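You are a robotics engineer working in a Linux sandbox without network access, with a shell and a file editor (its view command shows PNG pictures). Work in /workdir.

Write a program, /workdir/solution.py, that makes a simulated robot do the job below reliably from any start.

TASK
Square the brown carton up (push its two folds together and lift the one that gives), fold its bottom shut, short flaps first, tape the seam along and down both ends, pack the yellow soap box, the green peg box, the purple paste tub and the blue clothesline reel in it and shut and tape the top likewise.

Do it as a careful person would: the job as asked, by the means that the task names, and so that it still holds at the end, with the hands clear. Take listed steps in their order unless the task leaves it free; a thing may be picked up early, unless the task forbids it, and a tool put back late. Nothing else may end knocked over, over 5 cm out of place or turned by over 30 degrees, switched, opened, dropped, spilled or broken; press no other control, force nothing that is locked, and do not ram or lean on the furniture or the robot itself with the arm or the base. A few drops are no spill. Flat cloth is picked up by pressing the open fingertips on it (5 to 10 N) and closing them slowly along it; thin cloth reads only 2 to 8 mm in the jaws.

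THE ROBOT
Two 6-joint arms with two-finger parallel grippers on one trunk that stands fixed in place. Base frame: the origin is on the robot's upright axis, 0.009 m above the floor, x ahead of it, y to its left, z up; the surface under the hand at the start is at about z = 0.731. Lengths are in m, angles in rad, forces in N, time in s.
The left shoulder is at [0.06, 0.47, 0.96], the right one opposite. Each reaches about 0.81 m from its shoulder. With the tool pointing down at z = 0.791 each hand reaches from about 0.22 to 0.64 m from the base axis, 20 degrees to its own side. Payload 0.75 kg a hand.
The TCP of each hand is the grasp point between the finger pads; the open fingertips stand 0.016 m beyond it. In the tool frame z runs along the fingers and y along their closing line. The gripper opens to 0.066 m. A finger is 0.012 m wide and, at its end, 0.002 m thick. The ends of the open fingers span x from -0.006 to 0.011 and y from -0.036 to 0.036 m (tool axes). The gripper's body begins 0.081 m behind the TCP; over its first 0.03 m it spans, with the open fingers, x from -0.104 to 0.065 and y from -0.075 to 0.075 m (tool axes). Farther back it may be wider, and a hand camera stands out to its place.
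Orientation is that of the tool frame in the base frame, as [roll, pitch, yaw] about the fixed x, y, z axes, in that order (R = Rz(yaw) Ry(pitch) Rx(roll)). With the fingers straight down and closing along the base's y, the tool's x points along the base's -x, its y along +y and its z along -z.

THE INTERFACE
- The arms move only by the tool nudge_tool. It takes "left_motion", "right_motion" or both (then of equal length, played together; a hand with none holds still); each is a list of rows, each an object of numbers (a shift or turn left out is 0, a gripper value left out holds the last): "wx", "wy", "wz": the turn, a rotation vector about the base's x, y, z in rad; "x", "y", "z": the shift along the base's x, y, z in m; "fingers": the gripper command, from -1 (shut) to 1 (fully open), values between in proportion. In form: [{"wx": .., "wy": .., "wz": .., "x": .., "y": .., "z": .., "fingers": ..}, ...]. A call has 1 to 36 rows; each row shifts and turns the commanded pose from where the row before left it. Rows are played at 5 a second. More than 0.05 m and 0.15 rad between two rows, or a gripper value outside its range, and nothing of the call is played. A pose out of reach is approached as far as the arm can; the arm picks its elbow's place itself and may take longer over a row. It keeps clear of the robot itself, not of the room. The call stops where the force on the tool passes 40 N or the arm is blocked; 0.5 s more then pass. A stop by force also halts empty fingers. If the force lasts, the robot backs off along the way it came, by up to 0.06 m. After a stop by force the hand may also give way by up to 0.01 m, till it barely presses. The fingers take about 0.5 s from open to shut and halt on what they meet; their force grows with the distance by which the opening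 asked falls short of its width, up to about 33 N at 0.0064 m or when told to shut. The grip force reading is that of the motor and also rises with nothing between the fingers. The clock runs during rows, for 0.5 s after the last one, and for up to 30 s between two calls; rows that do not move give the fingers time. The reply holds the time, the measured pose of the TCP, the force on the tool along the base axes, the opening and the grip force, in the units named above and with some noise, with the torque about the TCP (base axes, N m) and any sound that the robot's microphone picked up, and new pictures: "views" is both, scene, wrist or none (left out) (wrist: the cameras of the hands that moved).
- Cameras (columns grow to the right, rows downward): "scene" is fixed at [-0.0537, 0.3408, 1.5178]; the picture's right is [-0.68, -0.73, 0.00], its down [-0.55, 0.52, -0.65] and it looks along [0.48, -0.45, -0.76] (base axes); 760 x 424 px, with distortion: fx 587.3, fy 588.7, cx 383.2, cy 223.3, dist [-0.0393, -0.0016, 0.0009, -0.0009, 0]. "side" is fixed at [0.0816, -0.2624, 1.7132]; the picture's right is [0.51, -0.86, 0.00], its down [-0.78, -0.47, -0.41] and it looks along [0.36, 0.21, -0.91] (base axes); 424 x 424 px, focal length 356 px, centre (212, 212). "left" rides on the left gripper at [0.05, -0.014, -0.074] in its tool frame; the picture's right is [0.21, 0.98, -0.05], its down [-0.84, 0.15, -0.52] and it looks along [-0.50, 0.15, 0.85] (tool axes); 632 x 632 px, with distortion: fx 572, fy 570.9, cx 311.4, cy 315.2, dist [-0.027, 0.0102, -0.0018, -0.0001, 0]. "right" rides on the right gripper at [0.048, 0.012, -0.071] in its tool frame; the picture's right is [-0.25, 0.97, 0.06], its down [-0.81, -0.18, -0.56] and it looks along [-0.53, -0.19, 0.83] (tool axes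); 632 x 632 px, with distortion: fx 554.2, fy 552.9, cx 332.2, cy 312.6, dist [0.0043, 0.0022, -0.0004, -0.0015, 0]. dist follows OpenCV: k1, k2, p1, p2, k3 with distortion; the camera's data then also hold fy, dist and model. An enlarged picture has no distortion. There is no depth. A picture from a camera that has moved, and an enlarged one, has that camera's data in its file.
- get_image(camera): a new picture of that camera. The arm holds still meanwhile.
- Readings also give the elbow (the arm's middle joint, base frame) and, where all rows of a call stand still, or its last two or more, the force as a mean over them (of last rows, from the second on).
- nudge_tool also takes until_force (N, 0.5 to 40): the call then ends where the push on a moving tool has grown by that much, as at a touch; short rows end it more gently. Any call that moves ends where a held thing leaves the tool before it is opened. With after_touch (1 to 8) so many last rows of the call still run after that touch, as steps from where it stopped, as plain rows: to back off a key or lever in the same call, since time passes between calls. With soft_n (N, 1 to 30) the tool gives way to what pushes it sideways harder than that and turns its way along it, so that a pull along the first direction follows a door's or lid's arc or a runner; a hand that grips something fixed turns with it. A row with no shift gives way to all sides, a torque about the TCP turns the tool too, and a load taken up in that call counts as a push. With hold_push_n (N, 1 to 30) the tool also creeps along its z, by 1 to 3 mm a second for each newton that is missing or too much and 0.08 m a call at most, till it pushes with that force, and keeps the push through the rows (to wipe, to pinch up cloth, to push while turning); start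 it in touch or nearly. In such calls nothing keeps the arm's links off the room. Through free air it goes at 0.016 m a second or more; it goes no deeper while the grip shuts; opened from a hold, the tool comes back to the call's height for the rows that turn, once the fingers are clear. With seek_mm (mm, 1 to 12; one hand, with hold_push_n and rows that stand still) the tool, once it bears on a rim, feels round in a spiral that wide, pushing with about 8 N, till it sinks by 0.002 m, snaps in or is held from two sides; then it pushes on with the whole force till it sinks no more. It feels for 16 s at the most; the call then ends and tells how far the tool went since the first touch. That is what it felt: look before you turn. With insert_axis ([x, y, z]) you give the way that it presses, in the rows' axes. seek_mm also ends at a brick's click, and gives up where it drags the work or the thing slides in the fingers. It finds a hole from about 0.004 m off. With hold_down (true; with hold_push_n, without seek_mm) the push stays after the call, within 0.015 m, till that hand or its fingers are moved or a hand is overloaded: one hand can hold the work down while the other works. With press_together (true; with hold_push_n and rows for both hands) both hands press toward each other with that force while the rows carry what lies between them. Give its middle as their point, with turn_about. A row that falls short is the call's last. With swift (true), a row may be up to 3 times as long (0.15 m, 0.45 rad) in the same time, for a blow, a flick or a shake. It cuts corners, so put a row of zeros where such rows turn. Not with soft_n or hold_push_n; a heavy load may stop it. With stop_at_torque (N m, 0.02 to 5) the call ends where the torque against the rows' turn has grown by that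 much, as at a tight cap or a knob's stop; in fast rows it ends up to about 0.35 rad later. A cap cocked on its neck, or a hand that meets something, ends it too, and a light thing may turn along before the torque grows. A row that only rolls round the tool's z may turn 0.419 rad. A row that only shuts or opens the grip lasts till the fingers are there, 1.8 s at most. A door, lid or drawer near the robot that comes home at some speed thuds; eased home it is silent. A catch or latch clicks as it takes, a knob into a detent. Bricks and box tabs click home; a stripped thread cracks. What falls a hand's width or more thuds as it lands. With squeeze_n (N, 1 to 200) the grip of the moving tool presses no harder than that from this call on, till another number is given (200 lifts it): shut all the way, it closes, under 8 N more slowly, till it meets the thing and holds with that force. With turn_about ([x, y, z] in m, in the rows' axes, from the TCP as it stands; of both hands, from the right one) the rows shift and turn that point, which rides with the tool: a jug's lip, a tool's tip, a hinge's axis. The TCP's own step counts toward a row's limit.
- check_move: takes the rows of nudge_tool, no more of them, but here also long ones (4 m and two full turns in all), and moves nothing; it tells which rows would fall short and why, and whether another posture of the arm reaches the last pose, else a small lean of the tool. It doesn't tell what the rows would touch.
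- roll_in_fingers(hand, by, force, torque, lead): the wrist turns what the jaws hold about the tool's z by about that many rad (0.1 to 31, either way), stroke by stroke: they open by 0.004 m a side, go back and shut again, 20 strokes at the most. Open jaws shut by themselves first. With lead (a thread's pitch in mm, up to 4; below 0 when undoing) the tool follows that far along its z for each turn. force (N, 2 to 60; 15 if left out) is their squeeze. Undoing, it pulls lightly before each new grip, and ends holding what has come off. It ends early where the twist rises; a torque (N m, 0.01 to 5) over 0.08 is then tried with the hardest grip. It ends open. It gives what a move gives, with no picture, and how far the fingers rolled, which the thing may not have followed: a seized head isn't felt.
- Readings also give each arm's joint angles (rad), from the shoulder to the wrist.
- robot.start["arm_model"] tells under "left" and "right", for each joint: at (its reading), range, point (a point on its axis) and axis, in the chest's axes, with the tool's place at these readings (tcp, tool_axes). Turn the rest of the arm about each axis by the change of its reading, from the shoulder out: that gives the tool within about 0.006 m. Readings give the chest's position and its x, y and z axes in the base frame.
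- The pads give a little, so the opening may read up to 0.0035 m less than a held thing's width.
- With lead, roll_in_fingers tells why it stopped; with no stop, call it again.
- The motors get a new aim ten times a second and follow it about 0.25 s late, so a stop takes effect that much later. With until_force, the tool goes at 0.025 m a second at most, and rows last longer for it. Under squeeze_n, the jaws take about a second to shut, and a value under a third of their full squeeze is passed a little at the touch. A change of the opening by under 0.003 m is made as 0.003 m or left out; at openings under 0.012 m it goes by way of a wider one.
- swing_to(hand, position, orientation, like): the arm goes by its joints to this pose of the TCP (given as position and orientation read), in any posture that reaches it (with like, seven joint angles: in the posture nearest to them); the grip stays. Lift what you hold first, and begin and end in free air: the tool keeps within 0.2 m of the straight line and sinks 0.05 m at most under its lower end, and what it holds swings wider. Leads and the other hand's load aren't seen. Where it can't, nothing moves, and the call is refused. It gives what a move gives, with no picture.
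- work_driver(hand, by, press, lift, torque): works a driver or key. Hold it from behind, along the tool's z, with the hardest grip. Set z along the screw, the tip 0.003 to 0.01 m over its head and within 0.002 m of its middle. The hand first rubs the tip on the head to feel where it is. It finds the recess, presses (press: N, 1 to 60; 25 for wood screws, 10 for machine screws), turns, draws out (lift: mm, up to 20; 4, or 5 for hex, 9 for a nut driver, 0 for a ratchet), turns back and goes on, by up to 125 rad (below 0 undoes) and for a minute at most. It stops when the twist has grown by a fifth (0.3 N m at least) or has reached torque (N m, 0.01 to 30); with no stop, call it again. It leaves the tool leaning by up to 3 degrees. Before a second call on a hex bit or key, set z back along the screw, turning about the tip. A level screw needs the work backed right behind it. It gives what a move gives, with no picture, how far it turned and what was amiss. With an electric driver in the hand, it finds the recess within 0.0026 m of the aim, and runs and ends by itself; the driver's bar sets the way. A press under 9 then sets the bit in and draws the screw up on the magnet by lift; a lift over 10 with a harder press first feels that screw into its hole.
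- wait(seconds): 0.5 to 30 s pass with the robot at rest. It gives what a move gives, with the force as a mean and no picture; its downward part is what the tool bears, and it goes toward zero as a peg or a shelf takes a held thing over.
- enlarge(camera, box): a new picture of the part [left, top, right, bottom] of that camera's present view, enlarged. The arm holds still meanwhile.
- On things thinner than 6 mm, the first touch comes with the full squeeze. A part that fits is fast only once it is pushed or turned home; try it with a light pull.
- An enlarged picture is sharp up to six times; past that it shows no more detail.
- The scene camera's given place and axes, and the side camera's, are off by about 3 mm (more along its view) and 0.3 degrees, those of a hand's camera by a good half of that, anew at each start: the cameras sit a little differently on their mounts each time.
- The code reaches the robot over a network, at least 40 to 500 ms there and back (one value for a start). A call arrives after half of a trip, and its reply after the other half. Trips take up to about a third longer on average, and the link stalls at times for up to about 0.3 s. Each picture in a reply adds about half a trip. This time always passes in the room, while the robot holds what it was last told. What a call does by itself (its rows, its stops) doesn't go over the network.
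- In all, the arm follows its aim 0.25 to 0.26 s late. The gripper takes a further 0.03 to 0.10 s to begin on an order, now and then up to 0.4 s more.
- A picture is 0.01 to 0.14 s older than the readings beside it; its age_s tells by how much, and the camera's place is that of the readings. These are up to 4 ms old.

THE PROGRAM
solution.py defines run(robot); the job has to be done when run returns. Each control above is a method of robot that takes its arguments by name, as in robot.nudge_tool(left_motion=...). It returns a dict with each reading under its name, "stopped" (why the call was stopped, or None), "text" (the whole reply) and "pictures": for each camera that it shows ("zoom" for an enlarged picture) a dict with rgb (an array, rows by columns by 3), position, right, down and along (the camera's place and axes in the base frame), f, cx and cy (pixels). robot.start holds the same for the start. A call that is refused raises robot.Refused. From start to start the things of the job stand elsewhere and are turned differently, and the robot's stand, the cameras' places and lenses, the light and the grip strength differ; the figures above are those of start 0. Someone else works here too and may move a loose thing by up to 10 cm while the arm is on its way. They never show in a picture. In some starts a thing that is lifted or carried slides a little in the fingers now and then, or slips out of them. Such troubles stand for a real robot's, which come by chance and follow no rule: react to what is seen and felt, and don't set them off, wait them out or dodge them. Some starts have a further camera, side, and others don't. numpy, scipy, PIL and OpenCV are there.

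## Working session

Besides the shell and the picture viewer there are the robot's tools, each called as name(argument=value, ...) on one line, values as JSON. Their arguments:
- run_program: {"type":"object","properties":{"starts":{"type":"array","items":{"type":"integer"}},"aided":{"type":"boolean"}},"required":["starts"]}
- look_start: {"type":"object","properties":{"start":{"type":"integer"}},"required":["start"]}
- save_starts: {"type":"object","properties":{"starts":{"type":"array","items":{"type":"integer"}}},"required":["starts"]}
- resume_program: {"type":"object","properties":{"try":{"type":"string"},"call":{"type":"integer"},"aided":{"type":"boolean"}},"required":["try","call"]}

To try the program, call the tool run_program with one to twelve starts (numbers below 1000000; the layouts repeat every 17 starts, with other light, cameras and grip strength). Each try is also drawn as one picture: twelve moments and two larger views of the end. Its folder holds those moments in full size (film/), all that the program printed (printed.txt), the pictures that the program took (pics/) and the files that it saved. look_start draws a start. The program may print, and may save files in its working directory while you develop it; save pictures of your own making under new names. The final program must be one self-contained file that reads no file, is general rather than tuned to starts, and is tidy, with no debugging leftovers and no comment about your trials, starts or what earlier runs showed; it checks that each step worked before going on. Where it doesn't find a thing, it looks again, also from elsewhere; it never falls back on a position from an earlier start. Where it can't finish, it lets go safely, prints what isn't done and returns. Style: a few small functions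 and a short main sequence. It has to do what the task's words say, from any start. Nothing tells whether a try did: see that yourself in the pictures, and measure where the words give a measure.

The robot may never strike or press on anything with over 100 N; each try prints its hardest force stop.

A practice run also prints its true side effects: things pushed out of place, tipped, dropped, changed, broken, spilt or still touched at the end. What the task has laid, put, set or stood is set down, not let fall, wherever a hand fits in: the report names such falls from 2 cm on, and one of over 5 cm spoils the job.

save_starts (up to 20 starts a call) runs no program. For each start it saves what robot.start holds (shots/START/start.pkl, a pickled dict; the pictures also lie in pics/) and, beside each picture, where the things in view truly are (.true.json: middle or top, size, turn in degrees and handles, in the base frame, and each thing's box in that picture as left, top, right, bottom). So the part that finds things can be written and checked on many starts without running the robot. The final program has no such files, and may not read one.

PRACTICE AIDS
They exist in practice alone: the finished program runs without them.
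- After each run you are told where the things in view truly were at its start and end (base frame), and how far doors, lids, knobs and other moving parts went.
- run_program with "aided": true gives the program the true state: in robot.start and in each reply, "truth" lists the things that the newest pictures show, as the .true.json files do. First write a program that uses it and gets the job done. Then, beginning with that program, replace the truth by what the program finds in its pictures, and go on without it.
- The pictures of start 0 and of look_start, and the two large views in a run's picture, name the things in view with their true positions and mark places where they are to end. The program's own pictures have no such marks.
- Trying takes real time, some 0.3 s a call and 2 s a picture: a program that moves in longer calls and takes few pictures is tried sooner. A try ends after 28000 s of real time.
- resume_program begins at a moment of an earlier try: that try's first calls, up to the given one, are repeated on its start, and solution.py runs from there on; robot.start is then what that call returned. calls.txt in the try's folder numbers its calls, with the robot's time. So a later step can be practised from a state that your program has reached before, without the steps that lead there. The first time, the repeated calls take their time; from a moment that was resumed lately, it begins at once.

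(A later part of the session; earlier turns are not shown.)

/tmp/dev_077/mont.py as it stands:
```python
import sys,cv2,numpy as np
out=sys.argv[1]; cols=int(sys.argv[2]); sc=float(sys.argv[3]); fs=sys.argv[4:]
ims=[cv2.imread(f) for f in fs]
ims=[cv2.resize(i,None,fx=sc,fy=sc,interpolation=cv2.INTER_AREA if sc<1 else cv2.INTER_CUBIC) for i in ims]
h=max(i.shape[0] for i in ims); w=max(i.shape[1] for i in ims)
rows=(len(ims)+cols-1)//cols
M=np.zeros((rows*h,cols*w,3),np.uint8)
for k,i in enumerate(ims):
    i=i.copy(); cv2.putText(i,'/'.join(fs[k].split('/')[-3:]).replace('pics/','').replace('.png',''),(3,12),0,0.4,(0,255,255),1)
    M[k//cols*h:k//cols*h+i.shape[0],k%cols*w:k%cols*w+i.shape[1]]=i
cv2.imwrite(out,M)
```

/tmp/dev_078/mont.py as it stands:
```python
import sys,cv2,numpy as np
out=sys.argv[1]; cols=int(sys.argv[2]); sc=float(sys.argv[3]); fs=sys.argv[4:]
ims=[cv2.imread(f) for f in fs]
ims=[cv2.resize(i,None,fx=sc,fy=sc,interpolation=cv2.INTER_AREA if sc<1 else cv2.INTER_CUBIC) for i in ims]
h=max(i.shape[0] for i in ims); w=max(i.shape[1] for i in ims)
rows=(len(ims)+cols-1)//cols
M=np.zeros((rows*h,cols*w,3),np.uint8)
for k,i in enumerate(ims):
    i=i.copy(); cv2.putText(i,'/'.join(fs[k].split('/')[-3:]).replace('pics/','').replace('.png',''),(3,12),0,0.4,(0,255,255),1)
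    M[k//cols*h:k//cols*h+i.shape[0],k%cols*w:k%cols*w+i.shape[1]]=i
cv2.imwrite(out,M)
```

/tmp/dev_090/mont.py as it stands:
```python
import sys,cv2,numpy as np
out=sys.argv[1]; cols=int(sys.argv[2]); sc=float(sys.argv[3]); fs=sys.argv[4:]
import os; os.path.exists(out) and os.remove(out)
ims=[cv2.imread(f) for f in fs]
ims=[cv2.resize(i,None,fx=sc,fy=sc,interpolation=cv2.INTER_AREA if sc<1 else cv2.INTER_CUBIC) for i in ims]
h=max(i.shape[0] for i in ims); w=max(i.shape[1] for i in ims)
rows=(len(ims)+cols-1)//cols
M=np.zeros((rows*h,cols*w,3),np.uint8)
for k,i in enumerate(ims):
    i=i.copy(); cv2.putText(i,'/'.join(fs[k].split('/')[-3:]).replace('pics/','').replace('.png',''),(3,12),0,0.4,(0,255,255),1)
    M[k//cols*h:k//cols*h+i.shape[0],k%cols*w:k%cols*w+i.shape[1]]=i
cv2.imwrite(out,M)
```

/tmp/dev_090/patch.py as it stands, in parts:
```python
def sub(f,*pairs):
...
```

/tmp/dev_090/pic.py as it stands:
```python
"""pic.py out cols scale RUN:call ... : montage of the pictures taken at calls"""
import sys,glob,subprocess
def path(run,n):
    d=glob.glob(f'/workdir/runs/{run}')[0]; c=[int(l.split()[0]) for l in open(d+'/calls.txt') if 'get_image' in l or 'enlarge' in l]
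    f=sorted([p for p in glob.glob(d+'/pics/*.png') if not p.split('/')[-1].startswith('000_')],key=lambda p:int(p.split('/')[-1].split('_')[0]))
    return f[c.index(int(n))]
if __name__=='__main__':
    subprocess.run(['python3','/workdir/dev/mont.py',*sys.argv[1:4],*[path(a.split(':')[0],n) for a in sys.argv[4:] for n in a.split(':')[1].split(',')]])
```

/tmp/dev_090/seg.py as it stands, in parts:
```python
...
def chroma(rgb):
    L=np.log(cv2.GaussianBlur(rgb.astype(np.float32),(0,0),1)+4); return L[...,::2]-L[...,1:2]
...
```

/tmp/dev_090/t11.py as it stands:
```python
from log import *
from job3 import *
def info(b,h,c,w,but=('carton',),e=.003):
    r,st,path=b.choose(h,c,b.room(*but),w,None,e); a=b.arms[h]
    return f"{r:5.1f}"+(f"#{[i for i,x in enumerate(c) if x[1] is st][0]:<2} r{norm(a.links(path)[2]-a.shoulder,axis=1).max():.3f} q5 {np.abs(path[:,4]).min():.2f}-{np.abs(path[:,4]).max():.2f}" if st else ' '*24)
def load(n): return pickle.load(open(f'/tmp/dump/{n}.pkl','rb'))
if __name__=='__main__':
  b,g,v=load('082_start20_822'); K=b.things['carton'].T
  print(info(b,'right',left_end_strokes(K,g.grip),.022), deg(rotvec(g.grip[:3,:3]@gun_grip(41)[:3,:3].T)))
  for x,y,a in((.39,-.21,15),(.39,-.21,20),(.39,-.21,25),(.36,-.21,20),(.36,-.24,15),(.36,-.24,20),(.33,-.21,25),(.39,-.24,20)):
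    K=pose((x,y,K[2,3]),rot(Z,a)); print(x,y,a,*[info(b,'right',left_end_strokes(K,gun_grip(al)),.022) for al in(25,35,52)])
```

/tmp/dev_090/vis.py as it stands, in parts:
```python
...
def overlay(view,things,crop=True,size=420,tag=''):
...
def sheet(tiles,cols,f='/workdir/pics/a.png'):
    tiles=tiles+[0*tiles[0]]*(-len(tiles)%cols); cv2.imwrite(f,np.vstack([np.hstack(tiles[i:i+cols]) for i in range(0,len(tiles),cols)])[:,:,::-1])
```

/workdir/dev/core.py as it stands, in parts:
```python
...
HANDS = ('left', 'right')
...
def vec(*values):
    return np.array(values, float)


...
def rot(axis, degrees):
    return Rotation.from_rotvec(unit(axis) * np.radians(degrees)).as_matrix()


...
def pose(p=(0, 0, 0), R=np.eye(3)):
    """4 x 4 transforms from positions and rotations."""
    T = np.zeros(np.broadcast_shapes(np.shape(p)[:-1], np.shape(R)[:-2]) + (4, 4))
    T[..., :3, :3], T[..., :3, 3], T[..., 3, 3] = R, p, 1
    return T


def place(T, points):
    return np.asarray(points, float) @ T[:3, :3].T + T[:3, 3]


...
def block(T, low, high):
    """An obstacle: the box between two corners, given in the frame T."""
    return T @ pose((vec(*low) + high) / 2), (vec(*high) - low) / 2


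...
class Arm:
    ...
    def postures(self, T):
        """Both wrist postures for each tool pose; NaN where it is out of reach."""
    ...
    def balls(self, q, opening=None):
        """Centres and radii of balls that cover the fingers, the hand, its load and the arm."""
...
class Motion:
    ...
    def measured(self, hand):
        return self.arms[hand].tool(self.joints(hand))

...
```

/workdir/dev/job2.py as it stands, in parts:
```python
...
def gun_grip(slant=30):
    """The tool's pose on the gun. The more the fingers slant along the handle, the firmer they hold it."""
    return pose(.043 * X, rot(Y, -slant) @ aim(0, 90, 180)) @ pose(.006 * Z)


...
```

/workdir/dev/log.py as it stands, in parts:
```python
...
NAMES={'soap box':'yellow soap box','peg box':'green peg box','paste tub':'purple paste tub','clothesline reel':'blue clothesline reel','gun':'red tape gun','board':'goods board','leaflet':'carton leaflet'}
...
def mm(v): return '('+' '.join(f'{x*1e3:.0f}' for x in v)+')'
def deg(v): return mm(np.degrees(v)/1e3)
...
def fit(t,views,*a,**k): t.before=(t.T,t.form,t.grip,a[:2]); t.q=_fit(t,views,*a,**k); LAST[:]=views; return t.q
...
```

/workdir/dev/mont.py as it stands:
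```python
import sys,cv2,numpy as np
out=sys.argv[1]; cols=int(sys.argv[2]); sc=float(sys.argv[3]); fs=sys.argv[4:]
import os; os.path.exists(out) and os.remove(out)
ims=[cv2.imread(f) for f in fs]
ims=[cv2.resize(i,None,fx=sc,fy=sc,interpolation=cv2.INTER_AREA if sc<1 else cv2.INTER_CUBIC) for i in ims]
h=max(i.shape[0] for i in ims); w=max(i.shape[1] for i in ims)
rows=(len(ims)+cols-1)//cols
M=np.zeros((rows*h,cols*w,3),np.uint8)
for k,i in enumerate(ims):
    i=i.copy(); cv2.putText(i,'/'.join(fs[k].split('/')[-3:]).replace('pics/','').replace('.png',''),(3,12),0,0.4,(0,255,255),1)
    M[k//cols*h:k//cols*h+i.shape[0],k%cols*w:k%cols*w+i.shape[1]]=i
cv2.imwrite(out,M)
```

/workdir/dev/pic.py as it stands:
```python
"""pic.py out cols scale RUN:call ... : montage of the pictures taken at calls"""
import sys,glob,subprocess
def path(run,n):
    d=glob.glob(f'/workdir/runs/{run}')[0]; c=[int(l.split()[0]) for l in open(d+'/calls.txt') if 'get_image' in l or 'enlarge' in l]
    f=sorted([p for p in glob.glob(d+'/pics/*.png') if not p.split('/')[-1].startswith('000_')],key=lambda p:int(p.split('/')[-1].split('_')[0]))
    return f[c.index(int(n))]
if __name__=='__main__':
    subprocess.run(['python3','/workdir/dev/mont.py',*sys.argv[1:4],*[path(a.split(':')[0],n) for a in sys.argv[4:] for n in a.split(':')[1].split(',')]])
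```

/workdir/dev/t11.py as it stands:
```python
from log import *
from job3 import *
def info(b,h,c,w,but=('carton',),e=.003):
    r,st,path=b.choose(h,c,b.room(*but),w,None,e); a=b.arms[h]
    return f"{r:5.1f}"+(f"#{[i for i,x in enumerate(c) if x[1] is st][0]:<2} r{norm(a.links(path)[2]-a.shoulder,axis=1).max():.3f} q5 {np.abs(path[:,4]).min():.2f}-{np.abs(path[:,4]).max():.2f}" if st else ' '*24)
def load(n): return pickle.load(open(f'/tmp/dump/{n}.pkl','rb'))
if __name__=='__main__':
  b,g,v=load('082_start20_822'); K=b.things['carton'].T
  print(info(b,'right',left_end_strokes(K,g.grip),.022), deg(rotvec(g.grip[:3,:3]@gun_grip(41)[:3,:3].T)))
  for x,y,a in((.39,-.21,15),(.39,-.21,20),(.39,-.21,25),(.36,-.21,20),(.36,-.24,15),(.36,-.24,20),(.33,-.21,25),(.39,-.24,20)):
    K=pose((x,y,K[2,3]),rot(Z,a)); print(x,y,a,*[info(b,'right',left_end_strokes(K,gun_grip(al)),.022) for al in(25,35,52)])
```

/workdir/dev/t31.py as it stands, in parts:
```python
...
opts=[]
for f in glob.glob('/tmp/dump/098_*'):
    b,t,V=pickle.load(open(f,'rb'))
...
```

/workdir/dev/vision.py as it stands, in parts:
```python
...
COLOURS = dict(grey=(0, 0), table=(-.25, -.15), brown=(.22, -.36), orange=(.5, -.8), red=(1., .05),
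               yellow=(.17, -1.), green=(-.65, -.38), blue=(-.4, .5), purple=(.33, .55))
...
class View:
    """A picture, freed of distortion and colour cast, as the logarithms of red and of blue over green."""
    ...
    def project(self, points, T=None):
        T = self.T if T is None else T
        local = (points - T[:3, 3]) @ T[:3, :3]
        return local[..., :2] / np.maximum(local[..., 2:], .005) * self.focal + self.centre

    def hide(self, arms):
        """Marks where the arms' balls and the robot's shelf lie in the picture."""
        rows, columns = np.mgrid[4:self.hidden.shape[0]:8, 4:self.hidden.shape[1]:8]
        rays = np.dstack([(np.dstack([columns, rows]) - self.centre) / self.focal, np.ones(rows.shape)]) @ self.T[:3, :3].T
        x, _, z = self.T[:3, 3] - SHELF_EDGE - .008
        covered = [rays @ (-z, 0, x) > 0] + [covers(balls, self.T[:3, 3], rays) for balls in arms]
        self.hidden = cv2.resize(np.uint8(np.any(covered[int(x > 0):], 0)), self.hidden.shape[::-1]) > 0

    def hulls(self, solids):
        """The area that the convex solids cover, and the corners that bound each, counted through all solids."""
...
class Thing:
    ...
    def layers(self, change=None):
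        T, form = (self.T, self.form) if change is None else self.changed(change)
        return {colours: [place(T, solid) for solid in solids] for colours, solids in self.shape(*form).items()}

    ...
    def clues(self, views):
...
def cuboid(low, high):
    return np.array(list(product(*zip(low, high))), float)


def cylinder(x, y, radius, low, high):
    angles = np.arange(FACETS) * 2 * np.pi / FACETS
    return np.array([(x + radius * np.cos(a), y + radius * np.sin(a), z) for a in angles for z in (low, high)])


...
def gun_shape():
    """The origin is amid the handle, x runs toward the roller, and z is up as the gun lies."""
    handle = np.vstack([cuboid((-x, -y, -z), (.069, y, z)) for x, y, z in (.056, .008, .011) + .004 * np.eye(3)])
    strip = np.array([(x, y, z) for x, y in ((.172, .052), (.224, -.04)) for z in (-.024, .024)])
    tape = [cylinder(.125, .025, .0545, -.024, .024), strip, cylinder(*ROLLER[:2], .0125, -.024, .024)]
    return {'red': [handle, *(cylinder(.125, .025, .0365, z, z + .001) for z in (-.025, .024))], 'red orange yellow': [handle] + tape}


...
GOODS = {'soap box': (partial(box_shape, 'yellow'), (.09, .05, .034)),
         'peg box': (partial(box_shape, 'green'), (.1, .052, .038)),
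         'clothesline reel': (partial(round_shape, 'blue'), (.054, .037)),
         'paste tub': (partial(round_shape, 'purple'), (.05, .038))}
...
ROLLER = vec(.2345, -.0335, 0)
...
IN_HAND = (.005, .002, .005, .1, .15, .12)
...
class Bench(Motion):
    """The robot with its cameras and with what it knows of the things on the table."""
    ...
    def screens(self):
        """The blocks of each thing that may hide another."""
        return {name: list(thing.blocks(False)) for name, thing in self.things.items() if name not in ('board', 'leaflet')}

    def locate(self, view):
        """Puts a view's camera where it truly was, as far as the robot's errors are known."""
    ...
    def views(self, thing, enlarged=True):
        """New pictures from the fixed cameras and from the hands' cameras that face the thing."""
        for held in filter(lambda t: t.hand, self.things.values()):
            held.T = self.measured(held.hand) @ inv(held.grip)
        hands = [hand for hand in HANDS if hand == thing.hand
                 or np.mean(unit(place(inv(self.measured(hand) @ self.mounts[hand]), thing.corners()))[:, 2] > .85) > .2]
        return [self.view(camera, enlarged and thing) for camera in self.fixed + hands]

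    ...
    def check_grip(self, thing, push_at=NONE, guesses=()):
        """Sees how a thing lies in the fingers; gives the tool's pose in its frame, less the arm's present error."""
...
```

View /tmp/a.png

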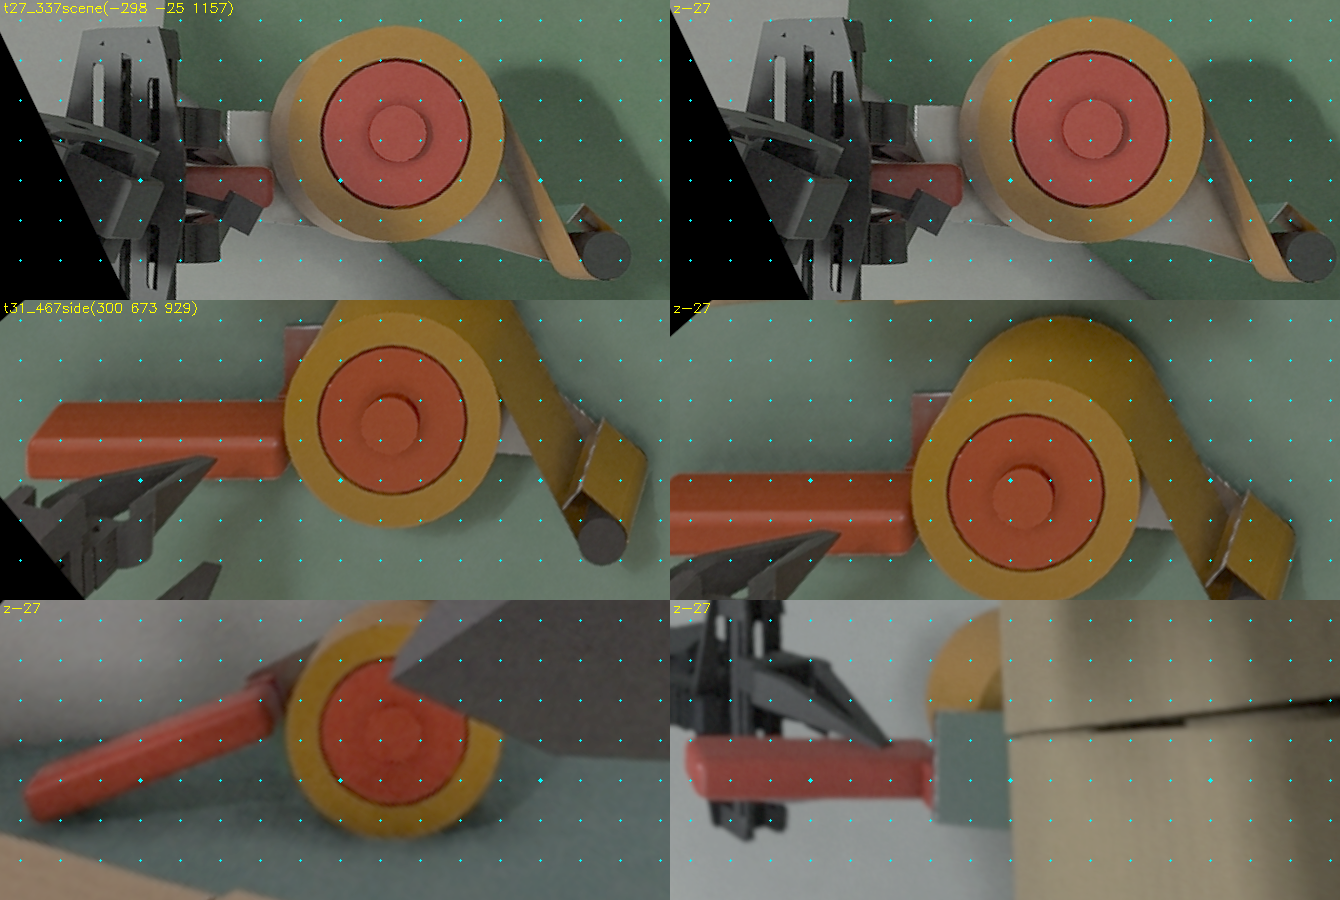

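```bash
cd /workdir && sed -n 371,390p runs/098_start33/calls.txt | tr '\n' ';'; sed -n 376,389p runs/098_start28/calls.txt | tr '\n' ';'; ls runs/098_start33/pics | tr '\n' ' ' | cut -c1-700
```

```text
371 792.2 s nudge_tool;372 794.6 s nudge_tool;373 794.9 s get_image;374 795.3 s get_image;375 795.7 s get_image;376 796.1 s get_image;377 801.9 s nudge_tool;378 802.2 s get_image;379 802.6 s get_image;380 803.1 s get_image;381 803.5 s get_image;382 809.5 s nudge_tool;383 810.5 s swing_to;384 811.8 s swing_to;385 815.7 s nudge_tool;386 816.0 s get_image;387 816.4 s get_image;388 816.9 s get_image;389 817.3 s get_image;390 819.9 s nudge_tool;376 843.2 s nudge_tool;377 849.5 s nudge_tool;378 849.8 s get_image;379 850.3 s get_image;380 850.9 s get_image;381 854.6 s nudge_tool;382 854.9 s get_image;383 855.5 s get_image;384 856.0 s get_image;385 859.9 s nudge_tool;386 860.3 s get_image;387 860.8 s get_image;388 861.3 s get_image;389 863.7 s nudge_tool;000_left.json 000_left.png 000_right.json 000_right.png 000_scene.json 000_scene.png 000_side.json 000_side.png 004_scene.json 004_scene.png 005_side.json 005_side.png 006_right.json 006_right.png 010_left.json 010_left.png 012_left.json 012_left.png 016_left.json 016_left.png 019_left.json 019_left.png 021_left.json 021_left.png 024_left.json 024_left.png 026_right.json 026_right.png 029_right.json 029_right.png 034_right.json 034_right.png 036_right.json 036_right.png 039_right.json 039_right.png 041_right.json 041_right.png 042_zoom.json 042_zoom.png 043_zoom.json 043_zoom.png 046_scene.json 046_scene.png 047_side.json 047_side.png 048_left.json 048_left.png 049_right.json 049_right.png 0
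```

```bash
cd /workdir && python3 dev/mont.py /tmp/a.png 3 .7 runs/098_start33/pics/{376,381,389}_*.png runs/098_start28/pics/{380,384,378}_*.png
```

```text
[ WARN:0@0.025] global loadsave.cpp:275 findDecoder imread_('runs/098_start33/pics/381_*.png'): can't open/read file: check file path/integrity
[ WARN:0@0.026] global loadsave.cpp:275 findDecoder imread_('runs/098_start33/pics/389_*.png'): can't open/read file: check file path/integrity
[ WARN:0@0.026] global loadsave.cpp:275 findDecoder imread_('runs/098_start28/pics/380_*.png'): can't open/read file: check file path/integrity
[ WARN:0@0.026] global loadsave.cpp:275 findDecoder imread_('runs/098_start28/pics/384_*.png'): can't open/read file: check file path/integrity
[ WARN:0@0.026] global loadsave.cpp:275 findDecoder imread_('runs/098_start28/pics/378_*.png'): can't open/read file: check file path/integrity
Traceback (most recent call last):
  File "/workdir/dev/mont.py", line 5, in <module>
    ims=[cv2.resize(i,None,fx=sc,fy=sc,interpolation=cv2.INTER_AREA if sc<1 else cv2.INTER_CUBIC) for i in ims]
         ~~~~~~~~~~^^^^^^^^^^^^^^^^^^^^^^^^^^^^^^^^^^^^^^^^^^^^^^^^^^^^^^^^^^^^^^^^^^^^^^^^^^^^^^
cv2.error: OpenCV(4.12.0) /io/opencv/modules/imgproc/src/resize.cpp:4208: error: (-215:Assertion failed) !ssize.empty() in function 'resize'
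```

View /tmp/a.png

```text
The path /tmp/a.png does not exist. Please provide a valid path.
```

```bash
cd /workdir && python3 dev/pic.py /tmp/a.png 3 .7 098_start33:376,381,389 098_start28:380,384,378
```

```text
(no output)
```

View /tmp/a.png

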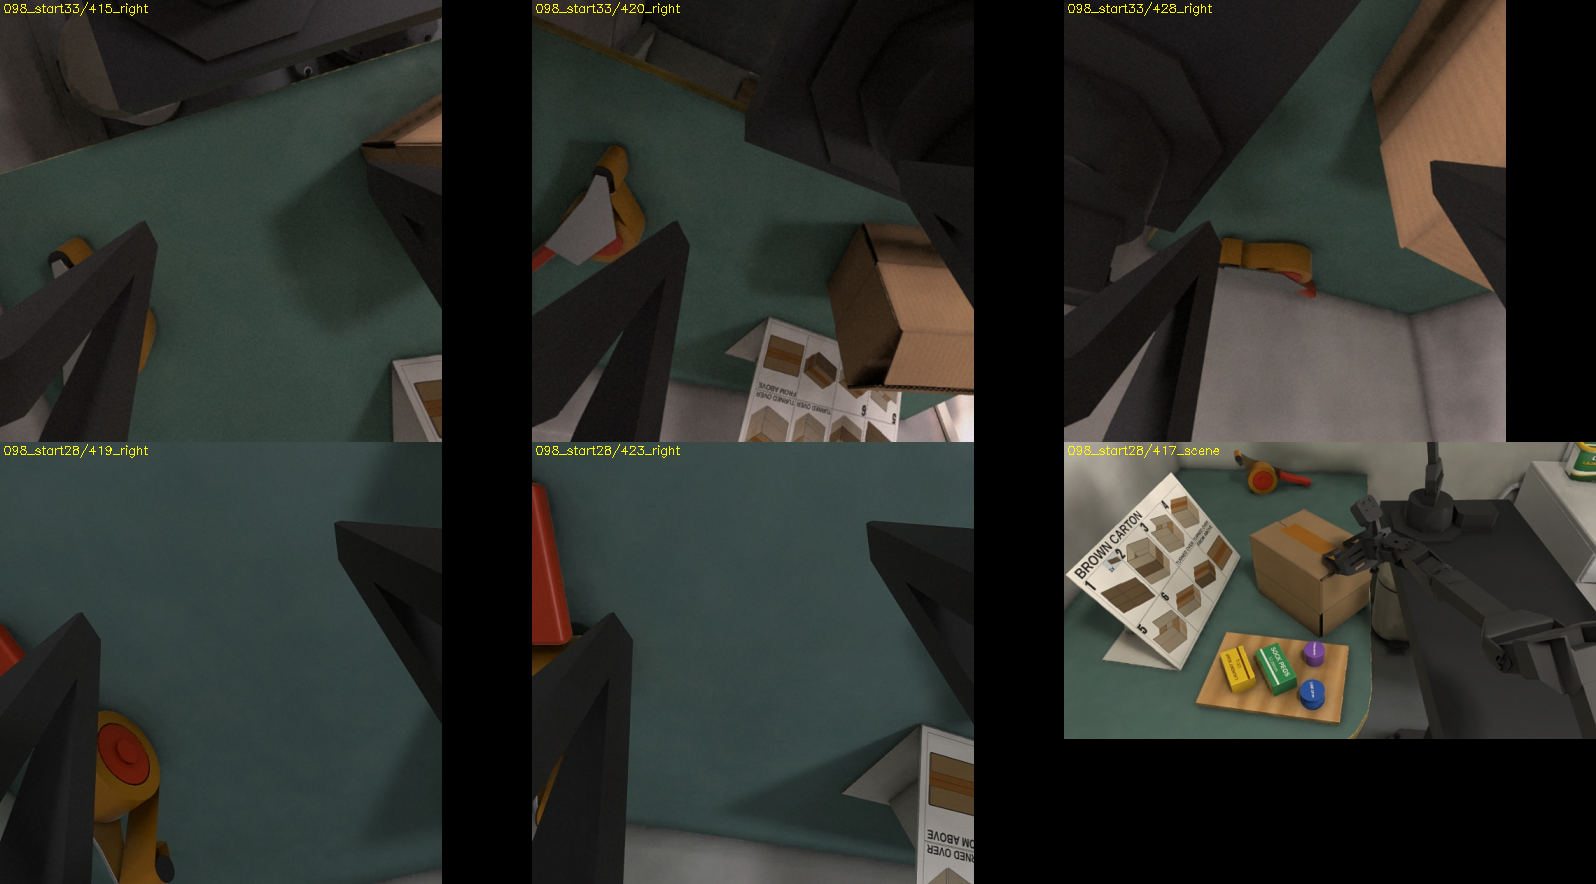

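```bash
cd /workdir; python3 dev/mont.py /tmp/a.png 1 .85 runs/098_start29/look946.jpg runs/098_start29/look983.jpg; grep -h -A1 "done: finding" runs/098_*/log.txt | grep soa | sed 's/.*soa/soa/; s/-0\b/0/g'
```

```text
soa(5 -1 0) -3 (2 2 3)q0.9 peg(5 0 0) -1 (2 1 2)q0.9 clo(4 -1 -1) 31 (-1 -1 -1)q0.9 pas(4 0 0) -38 (2 -1 -1)q1.0
soa(-2 3 0) 1 (-1 -1 -2)q1.0 peg(-3 2 1) -3 (-1 -1 -2)q0.8 clo(-1 1 2) 31 (2 2 2)q0.8 pas(-1 1 3) -43 (2 1 1)q0.8
soa(0 -2 -2) -1 (-1 0 -2)q0.9 peg(1 -2 -2) -1 (-1 -2 -2)q1.0 clo(-1 -1 0) -17 (3 2 2)q1.0 pas(0 -2 -2) -37 (0 3 3)q0.9
soa(1 -2 4) 1 (2 2 6)q0.9 peg(4 3 5) 1 (2 3 6)q0.6 clo(1 0 3) 27 (1 2 2)q1.0 pas(1 0 5) -9 (2 -2 -2)q0.9
soa(-1 -3 -2) -1 (1 1 2)q0.9 peg(-2 -4 -3) 0 (1 1 3)q0.8 clo(-2 -5 -3) 11 (0 3 3)q0.7 pas(0 -2 -3) 37 (-2 -3 -3)q0.9
soa(-3 0 -3) -2 (-1 -2 -2)q1.0 peg(-2 0 -3) -3 (-1 -2 -3)q0.8 clo(-3 0 -1) -40 (3 1 1)q0.9 pas(-4 0 -2) 1 (1 -3 -3)q0.9
soa(0 2 2) -4 (1 1 2)q0.9 peg(-3 1 2) 1 (2 1 3)q0.7 clo(2 1 0) -42 (0 0 0)q0.9 pas(-2 1 2) -40 (1 0 0)q0.9
soa(2 -3 1) 2 (1 2 3)q0.9 peg(0 -3 1) -1 (2 2 3)q0.6 clo(4 -1 0) -32 (-2 1 1)q1.0 pas(3 -1 1) -11 (2 1 1)q0.9
```

View /tmp/a.png

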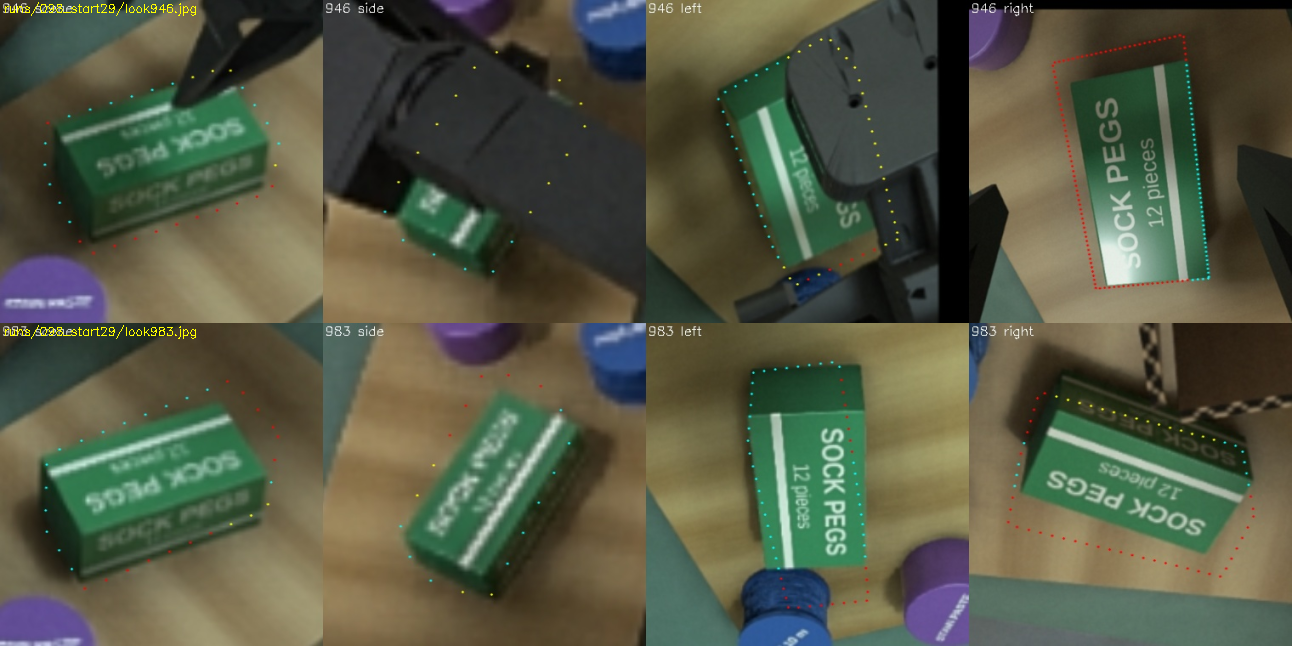

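```bash
cd /workdir/dev && cat >> t11.py <<'E'
def shot(b,run,n):
    import json,pic
    f=pic.path(run,n); j=json.load(open(f[:-3]+'json')); j['rgb']=cv2.imread(f)[...,::-1].copy(); cam=f[:-4].split('_')[-1]; v=View(cam,j)
    if cam in HANDS:
        a=b.arms[cam]; q=a.postures(v.T@inv(b.mounts[cam])); v.given=q[np.abs(q-a.q).sum(1).argmin()]; b.locate(v); v.hide([a.balls(v.given+a.offset,.066)])
    else: v.given=v.T; b.locate(v)
    v.blocks=b.screens(); return v
E
cat runs 2>/dev/null; cat ../runs/098_start33/pics/420_right.json | head -c 500; cat > t32.py <<'E'
from t11 import *
b,t,V=load('098_start33_370'); g=b.things['gun']; V=[shot(b,'098_start33',n) for n in (376,381,389)]
g.T=pose((.53,-.809,.762),rot(Z,154)@rot(X,180)); print(g.fit(V,(.02,.02,.005,.05,.05,.1),.02),mm(g.T[:3,3]-(0,0,b.table)),deg(np.arcsin(g.T[2,:2])))
def rect(v,G,z,tag=''):
    g=np.dstack(np.meshgrid(np.arange(-.07,.265,.0005),np.arange(.09,-.06,-.0005))); P=place(G,np.insert(g,2,z,2)); uv=v.project(P).astype(np.float32)
    im=cv2.remap(v.rgb,uv[...,0],uv[...,1],cv2.INTER_CUBIC); im=np.uint8(255*(im/255)**.6)
    for x in range(-6,27,2):
        for y in range(-4,9,2): cv2.circle(im,(int((x+7)*20),int((9-y)*20)),1+(x%10==0 and y==0),(0,255,255),-1)
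    return im
top=np.hstack([rect(V[1],g.T,-.029),rect(V[0],g.T,-.029)])
tiles=[]
for n in ('098_start28_287','098_start28_344'):
    b,g,V=load(n); v=V[-1]; c=g.clues([v]); tiles+=[cv2.resize(np.uint8(255*(v.rgb/255)**.5),(335,335)),cv2.resize(np.uint8(np.dstack([c[0][2],c[1][2],c[1][2]])*127+127),(335,335))]
cv2.imwrite('/tmp/a.png',np.vstack([top,np.hstack(tiles)])[...,::-1])
E
python3 t32.py
```

```text
{"position": [0.0201, -0.6627, 1.1372], "right": [-0.4276, 0.9039, 0.0131], "down": [0.6897, 0.3168, 0.6512], "along": [0.5844, 0.2876, -0.7588], "f": 482.9, "cx": 310.1, "cy": 311.0, "fy": 483.2, "dist": [0.0082, -0.0165, -0.0001, -0.0007, 0], "model": "radial", "age_s": 0.096}0.44324324324324327 (529 -810 22) (1 0)
```

View /tmp/a.png

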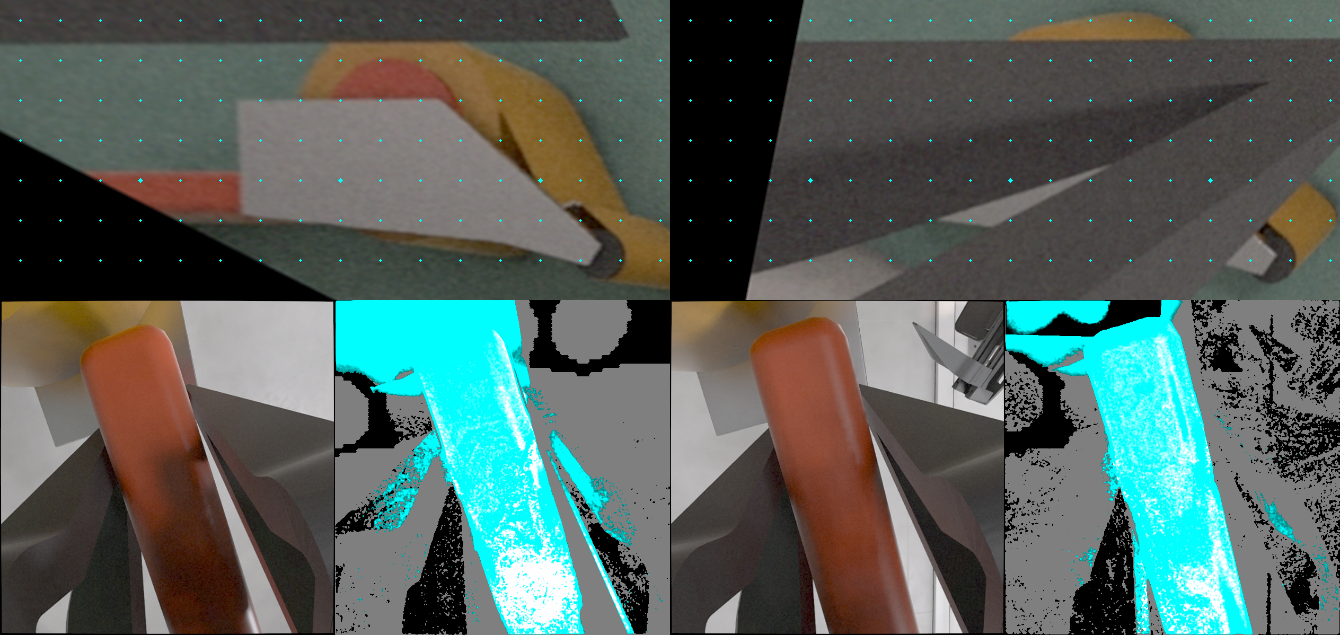

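```bash
cd /workdir/dev && cat > t33.py <<'E'
from t11 import *
idx=[]; im=np.zeros((640,900,3),np.uint8)
for f in sorted(glob.glob('/tmp/dump/098_*')):
    b,t,V=pickle.load(open(f,'rb')); T=b.T.get(NAMES.get(t.name),{'n':1e9})
    idx.append((f,t.name,t.hand,t.q,T['n']>=b.moved))
    if t.name=='gun' and t.q>.3:
        for v in V:
            m=cv2.erode(v.hulls(t.layers()['red orange yellow'])[0],np.ones((9,9)))>0
            for mask,n in((m,120),(~m,60)):
                r,c=np.nonzero(mask)
                if len(r)>n:
                    k=np.random.choice(len(r),n); ch=v.chroma[r[k],c[k]]; col=v.rgb[r[k],c[k]].astype(float)
                    im[np.clip(np.int32(160-ch[:,1]*220),0,639),np.clip(np.int32(200+ch[:,0]*300),0,899)]=np.uint8(255*col/(col.max(1,keepdims=True)+1)) if n>100 else (60,120,255)
for k,c in COLOURS.items(): cv2.putText(im,'+'+k,(int(195+c[0]*300),int(164-c[1]*220)),0,.45,(255,255,255))
cv2.imwrite('/tmp/a.png',im[...,::-1]); pickle.dump(idx,open('/tmp/idx.pkl','wb'))
E
python3 t33.py
```

```text
(no output)
```

View /tmp/a.png

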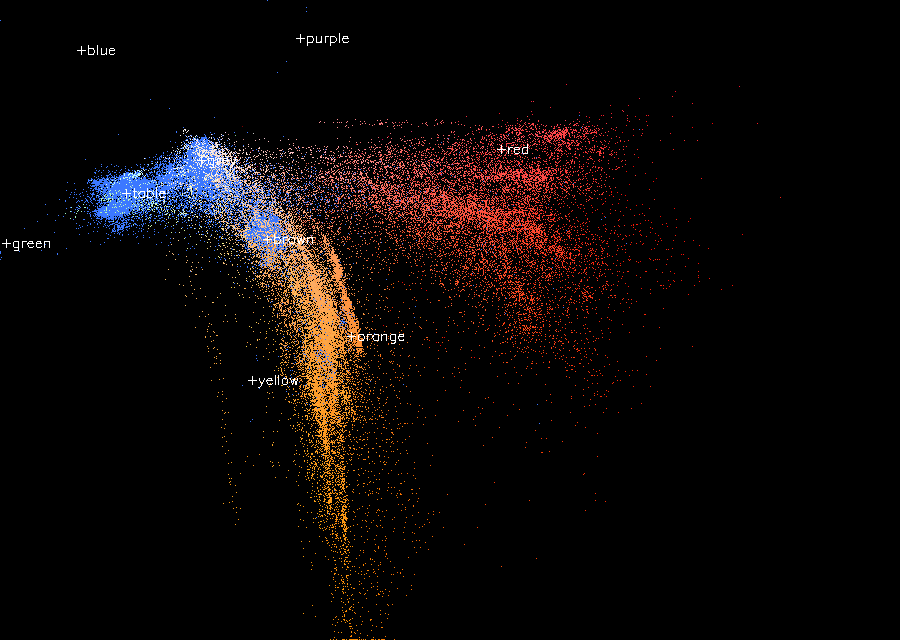

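```bash
cd /workdir/dev && cp -r /workdir/dev /tmp/dev_101 && cat patch.py && cat > p.py <<'E'
from patch import sub
sub('vision',"red=(1., .05)","red=(.85, -.25)",
("SCREENS = {'gun'","ROLLER = vec"),
"""SCREENS = {'gun': [block(pose(), (.052, -.022, -.029), (.155, .039, -.026)),
                   block(pose((.153, .039, 0), rot(Z, -41)), (0, -.014, -.029), (.11, 0, -.026)),
                   block(pose((.153, .039, 0), rot(Z, -41)), (-.01, -.05, -.029), (.065, 0, -.026)),
                   block(pose(), (.088, -.012, -.022), (.162, .062, .022))]}
""",
"""        views, tool = self.views(thing), self.measured(thing.hand)
""","""        views, tool = self.views(thing), self.measured(thing.hand)
        for view in views:
            view.hidden &= view.camera != arm.name or thing.name in GOODS
""")
E
python3 p.py; sed -n 297,304p vision.py; cat > t34.py <<'E'
from t11 import *
from multiprocessing import Pool
P0=dict(x0=-.06,x1=.069,w=.012,top=.015,low=-.015,ch=.004,rx=.125,ry=.025,rr=.0545,zl=-.024,zh=.024,hub=.0365,ox=.2345,oy=-.0335,sx=.172,tx=.224,bx=.224,by=-.008)
def shape(x0,x1,w,top,low,ch,rx,ry,rr,zl,zh,hub,ox,oy,sx,tx,bx,by):
    handle=np.vstack([cuboid(vec(x0,-w,low)+c,vec(x1,w,top)-c) for c in ch*(1-np.eye(3))])
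    band=lambda *p: np.array([(x,y,z) for x,y in p for z in (zl,zh)])
    return {'red':[handle,*(cylinder(rx,ry,hub,z,z+.001) for z in (zl-.001,zh))],'red orange yellow':[handle,cylinder(rx,ry,rr,zl,zh),band((sx,.052),(tx,-.04)),cylinder(ox,oy,.0125,zl,zh),band((ox+.009,oy+.009),(bx,by))]}
def one(a):
    f,P=a; b,g,V=pickle.load(open(f,'rb')); g.shape,g.form=shape,P
    for v in V: v.hidden&=v.camera!=g.hand
    if g.hand:
        tool=b.measured('right'); g.grip=gun_grip(33); g.T=tool@inv(g.grip)
    base=[v.T for v in V]
    def cams(x):
        for v,T,e in zip(V[:-1],base,x.reshape(-1,3)): v.T=pose(e)@T
    q=g.fit(V,np.r_[IN_HAND,0*P,np.full(3*len(V)-3,.005)],.02,cams); base=[v.T for v in V]
    q=g.fit(V,np.r_[IN_HAND,np.full(len(P),.004),np.full(3*len(V)-3,.005)],.005,cams)
    return g.form-P,q
if __name__=='__main__':
    F=[i[0] for i in pickle.load(open('/tmp/idx.pkl','rb')) if i[1]=='gun' and i[3]>.42][::3]; P=vec(*P0.values()); print(len(F))
    with Pool(2) as p:
        for it in range(4):
            r=p.map(one,[(f,P) for f in F]); D=np.array([x[0] for x in r]); P=P+1.3*np.clip(D,-.004,.004).mean(0)
            print(f'q{np.mean([x[1] for x in r]):.2f}',*[f'{k}={v*1e3:.1f}' for k,v in zip(P0,P)])
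E
export OMP_NUM_THREADS=1; time python3 t34.py
```

```text
def sub(f,*pairs):
    f='/workdir/dev/'+f+'.py'; s=open(f).read()
    for a,b in zip(pairs[::2],pairs[1::2]):
        if isinstance(a,tuple):
            assert s.count(a[0])==1,(f,a[0],s.count(a[0])); i=s.index(a[0]); j=s.index(a[1],i+1) if a[1] else len(s); s=s[:i]+b+s[j:]
        else:
            assert s.count(a)==1,(f,a,s.count(a)); s=s.replace(a,b)
    open(f,'w').write(s)
         'clothesline reel': (partial(round_shape, 'blue'), (.054, .037)),
         'paste tub': (partial(round_shape, 'purple'), (.05, .038))}
SCREENS = {'gun': [block(pose(), (.052, -.022, -.029), (.155, .039, -.026)),
                   block(pose((.153, .039, 0), rot(Z, -41)), (0, -.014, -.029), (.11, 0, -.026)),
                   block(pose((.153, .039, 0), rot(Z, -41)), (-.01, -.05, -.029), (.065, 0, -.026)),
                   block(pose(), (.088, -.012, -.022), (.162, .062, .022))]}
ROLLER = vec(.2345, -.0335, 0)
ON_TABLE = (.02, .02, .001, 0, 0, .1)
32
q0.77 x0=-60.8 x1=69.3 w=10.7 top=15.8 low=-15.2 ch=3.2 rx=125.9 ry=25.7 rr=54.7 zl=-24.2 zh=24.7 hub=36.4 ox=233.9 oy=-33.3 sx=172.3 tx=223.9 bx=223.9 by=-8.0
q0.79 x0=-60.9 x1=69.4 w=10.4 top=16.3 low=-15.6 ch=3.0 rx=126.6 ry=26.1 rr=54.7 zl=-24.4 zh=24.7 hub=36.5 ox=233.4 oy=-33.0 sx=172.8 tx=223.7 bx=223.8 by=-8.1
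q0.79 x0=-61.0 x1=69.5 w=10.3 top=16.7 low=-15.9 ch=2.8 rx=126.9 ry=26.3 rr=54.7 zl=-24.6 zh=24.7 hub=36.5 ox=233.2 oy=-32.8 sx=173.2 tx=223.6 bx=223.7 by=-8.1
q0.79 x0=-61.1 x1=69.5 w=10.2 top=16.9 low=-16.0 ch=2.8 rx=127.1 ry=26.4 rr=54.7 zl=-24.6 zh=24.6 hub=36.6 ox=233.0 oy=-32.6 sx=173.6 tx=223.5 bx=223.6 by=-8.1
real	1m45.051s
user	2m46.693s
sys	0m6.513s
```

```bash
cd /workdir/dev && cat > p.py <<'E'
from patch import sub
sub('vision',("    handle = np.vstack([cuboid((-x","def board_shape"),
"""    handle = np.vstack([cuboid((-x, -y, -z), (x + .009, y, z)) for x, y, z in (.0575, .0075, .0135) + .003 * np.eye(3)])
    strip = np.array([(x, y, z) for x, y in ((.173, .052), (.224, -.04)) for z in (-.0245, .0245)])
    tape = [cylinder(*ROLL[:2], .0547, -.0245, .0245), strip, cylinder(*ROLLER[:2], .0125, -.0245, .0245)]
    return {'red': [handle, *(cylinder(*ROLL[:2], .0365, z, z + .001) for z in (-.0255, .0245))], 'red orange yellow': [handle] + tape}


""","ROLLER = vec(.2345, -.0335, 0)","ROLL, ROLLER = vec(.1265, .026, 0), vec(.234, -.033, 0)")
E
python3 p.py; cat > t23.py <<'E'
"""t23.py 'stmt' ... : roller error of in-hand gun fits on the dumps, for each variant"""
from t11 import *
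import vision
from multiprocessing import Pool
def one(a):
    f,code=a; b,g,V=pickle.load(open(f,'rb')); g.shape=gun_shape
    for v in V: b.locate(v)
    b.views=lambda *a: V; g.grip=gun_grip(32); env=dict(V=V,g=g,b=b,guess=(15,49)); exec(code,vision.__dict__,env); vision.__dict__.update({k:v for k,v in env.items() if k.isupper() and k!='V'})
    H=Bench.check_grip(b,g,ROLLER,[gun_grip(a) for a in env['guess']]); t=b.T['red tape gun']
    a,c=g.T[:3,3]-t['handles'][0],place(g.T,(.0935,.0167,0))-t['centre']
    if code.endswith('#'): sheet([overlay(v,[g],size=380,tag=f'{b.n} {v.camera}') for v in V],4,f'/tmp/f{f[-10:-4]}.jpg')
    return np.r_[(a+(c-a)*2.5)@g.T[:3,:3],g.q]
if __name__=='__main__':
  F=[i[0] for i in pickle.load(open('/tmp/idx.pkl','rb')) if i[1]=='gun' and i[2] and i[4]]
  for code in sys.argv[1:]:
    with Pool(2) as p: E=np.array(p.map(one,[(f,code) for f in F]))
    n=norm(E[:,:3],axis=1); print(code,len(F),'mean',mm(E[:,:3].mean(0)),'sd',np.round(E[:,:3].std(0)*1e3,1),f'q{E[:,3].mean():.2f} min{E[:,3].min():.2f}',*[F[i][-10:-4]+mm(E[i,:3])+f'{E[i,3]:.1f}' for i in np.argsort(-n)[:6]])
E
export OMP_NUM_THREADS=1; time python3 t23.py 'pass #' 'IN_HAND=(.005,.001,.004,.06,.15,.05)'
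```

```text
pass # 92 mean (1 -3 5) sd [ 3.5  5.1 15.4] q0.74 min0.46 30_365(18 -9 87)0.6 30_434(-4 -7 74)0.7 31_438(-1 4 -52)0.7 27_337(8 -8 38)0.7 31_329(-9 6 -30)0.8 30_511(10 -13 27)0.7
IN_HAND=(.005,.001,.004,.06,.15,.05) 92 mean (1 -3 3) sd [ 5.8  6.8 21.5] q0.72 min0.33 32_681(41 43 -144)0.6 30_365(19 -8 91)0.4 30_434(-4 -7 77)0.7 31_438(0 -0 -54)0.7 27_337(7 -8 34)0.7 31_329(-5 3 -33)0.8
real	3m36.998s
user	6m1.256s
sys	0m17.702s
```

```bash
cd /workdir && python3 dev/mont.py /tmp/a.png 1 .75 /tmp/f30_365.jpg /tmp/f31_438.jpg /tmp/f27_337.jpg /tmp/f31_329.jpg
```

```text
(no output)
```

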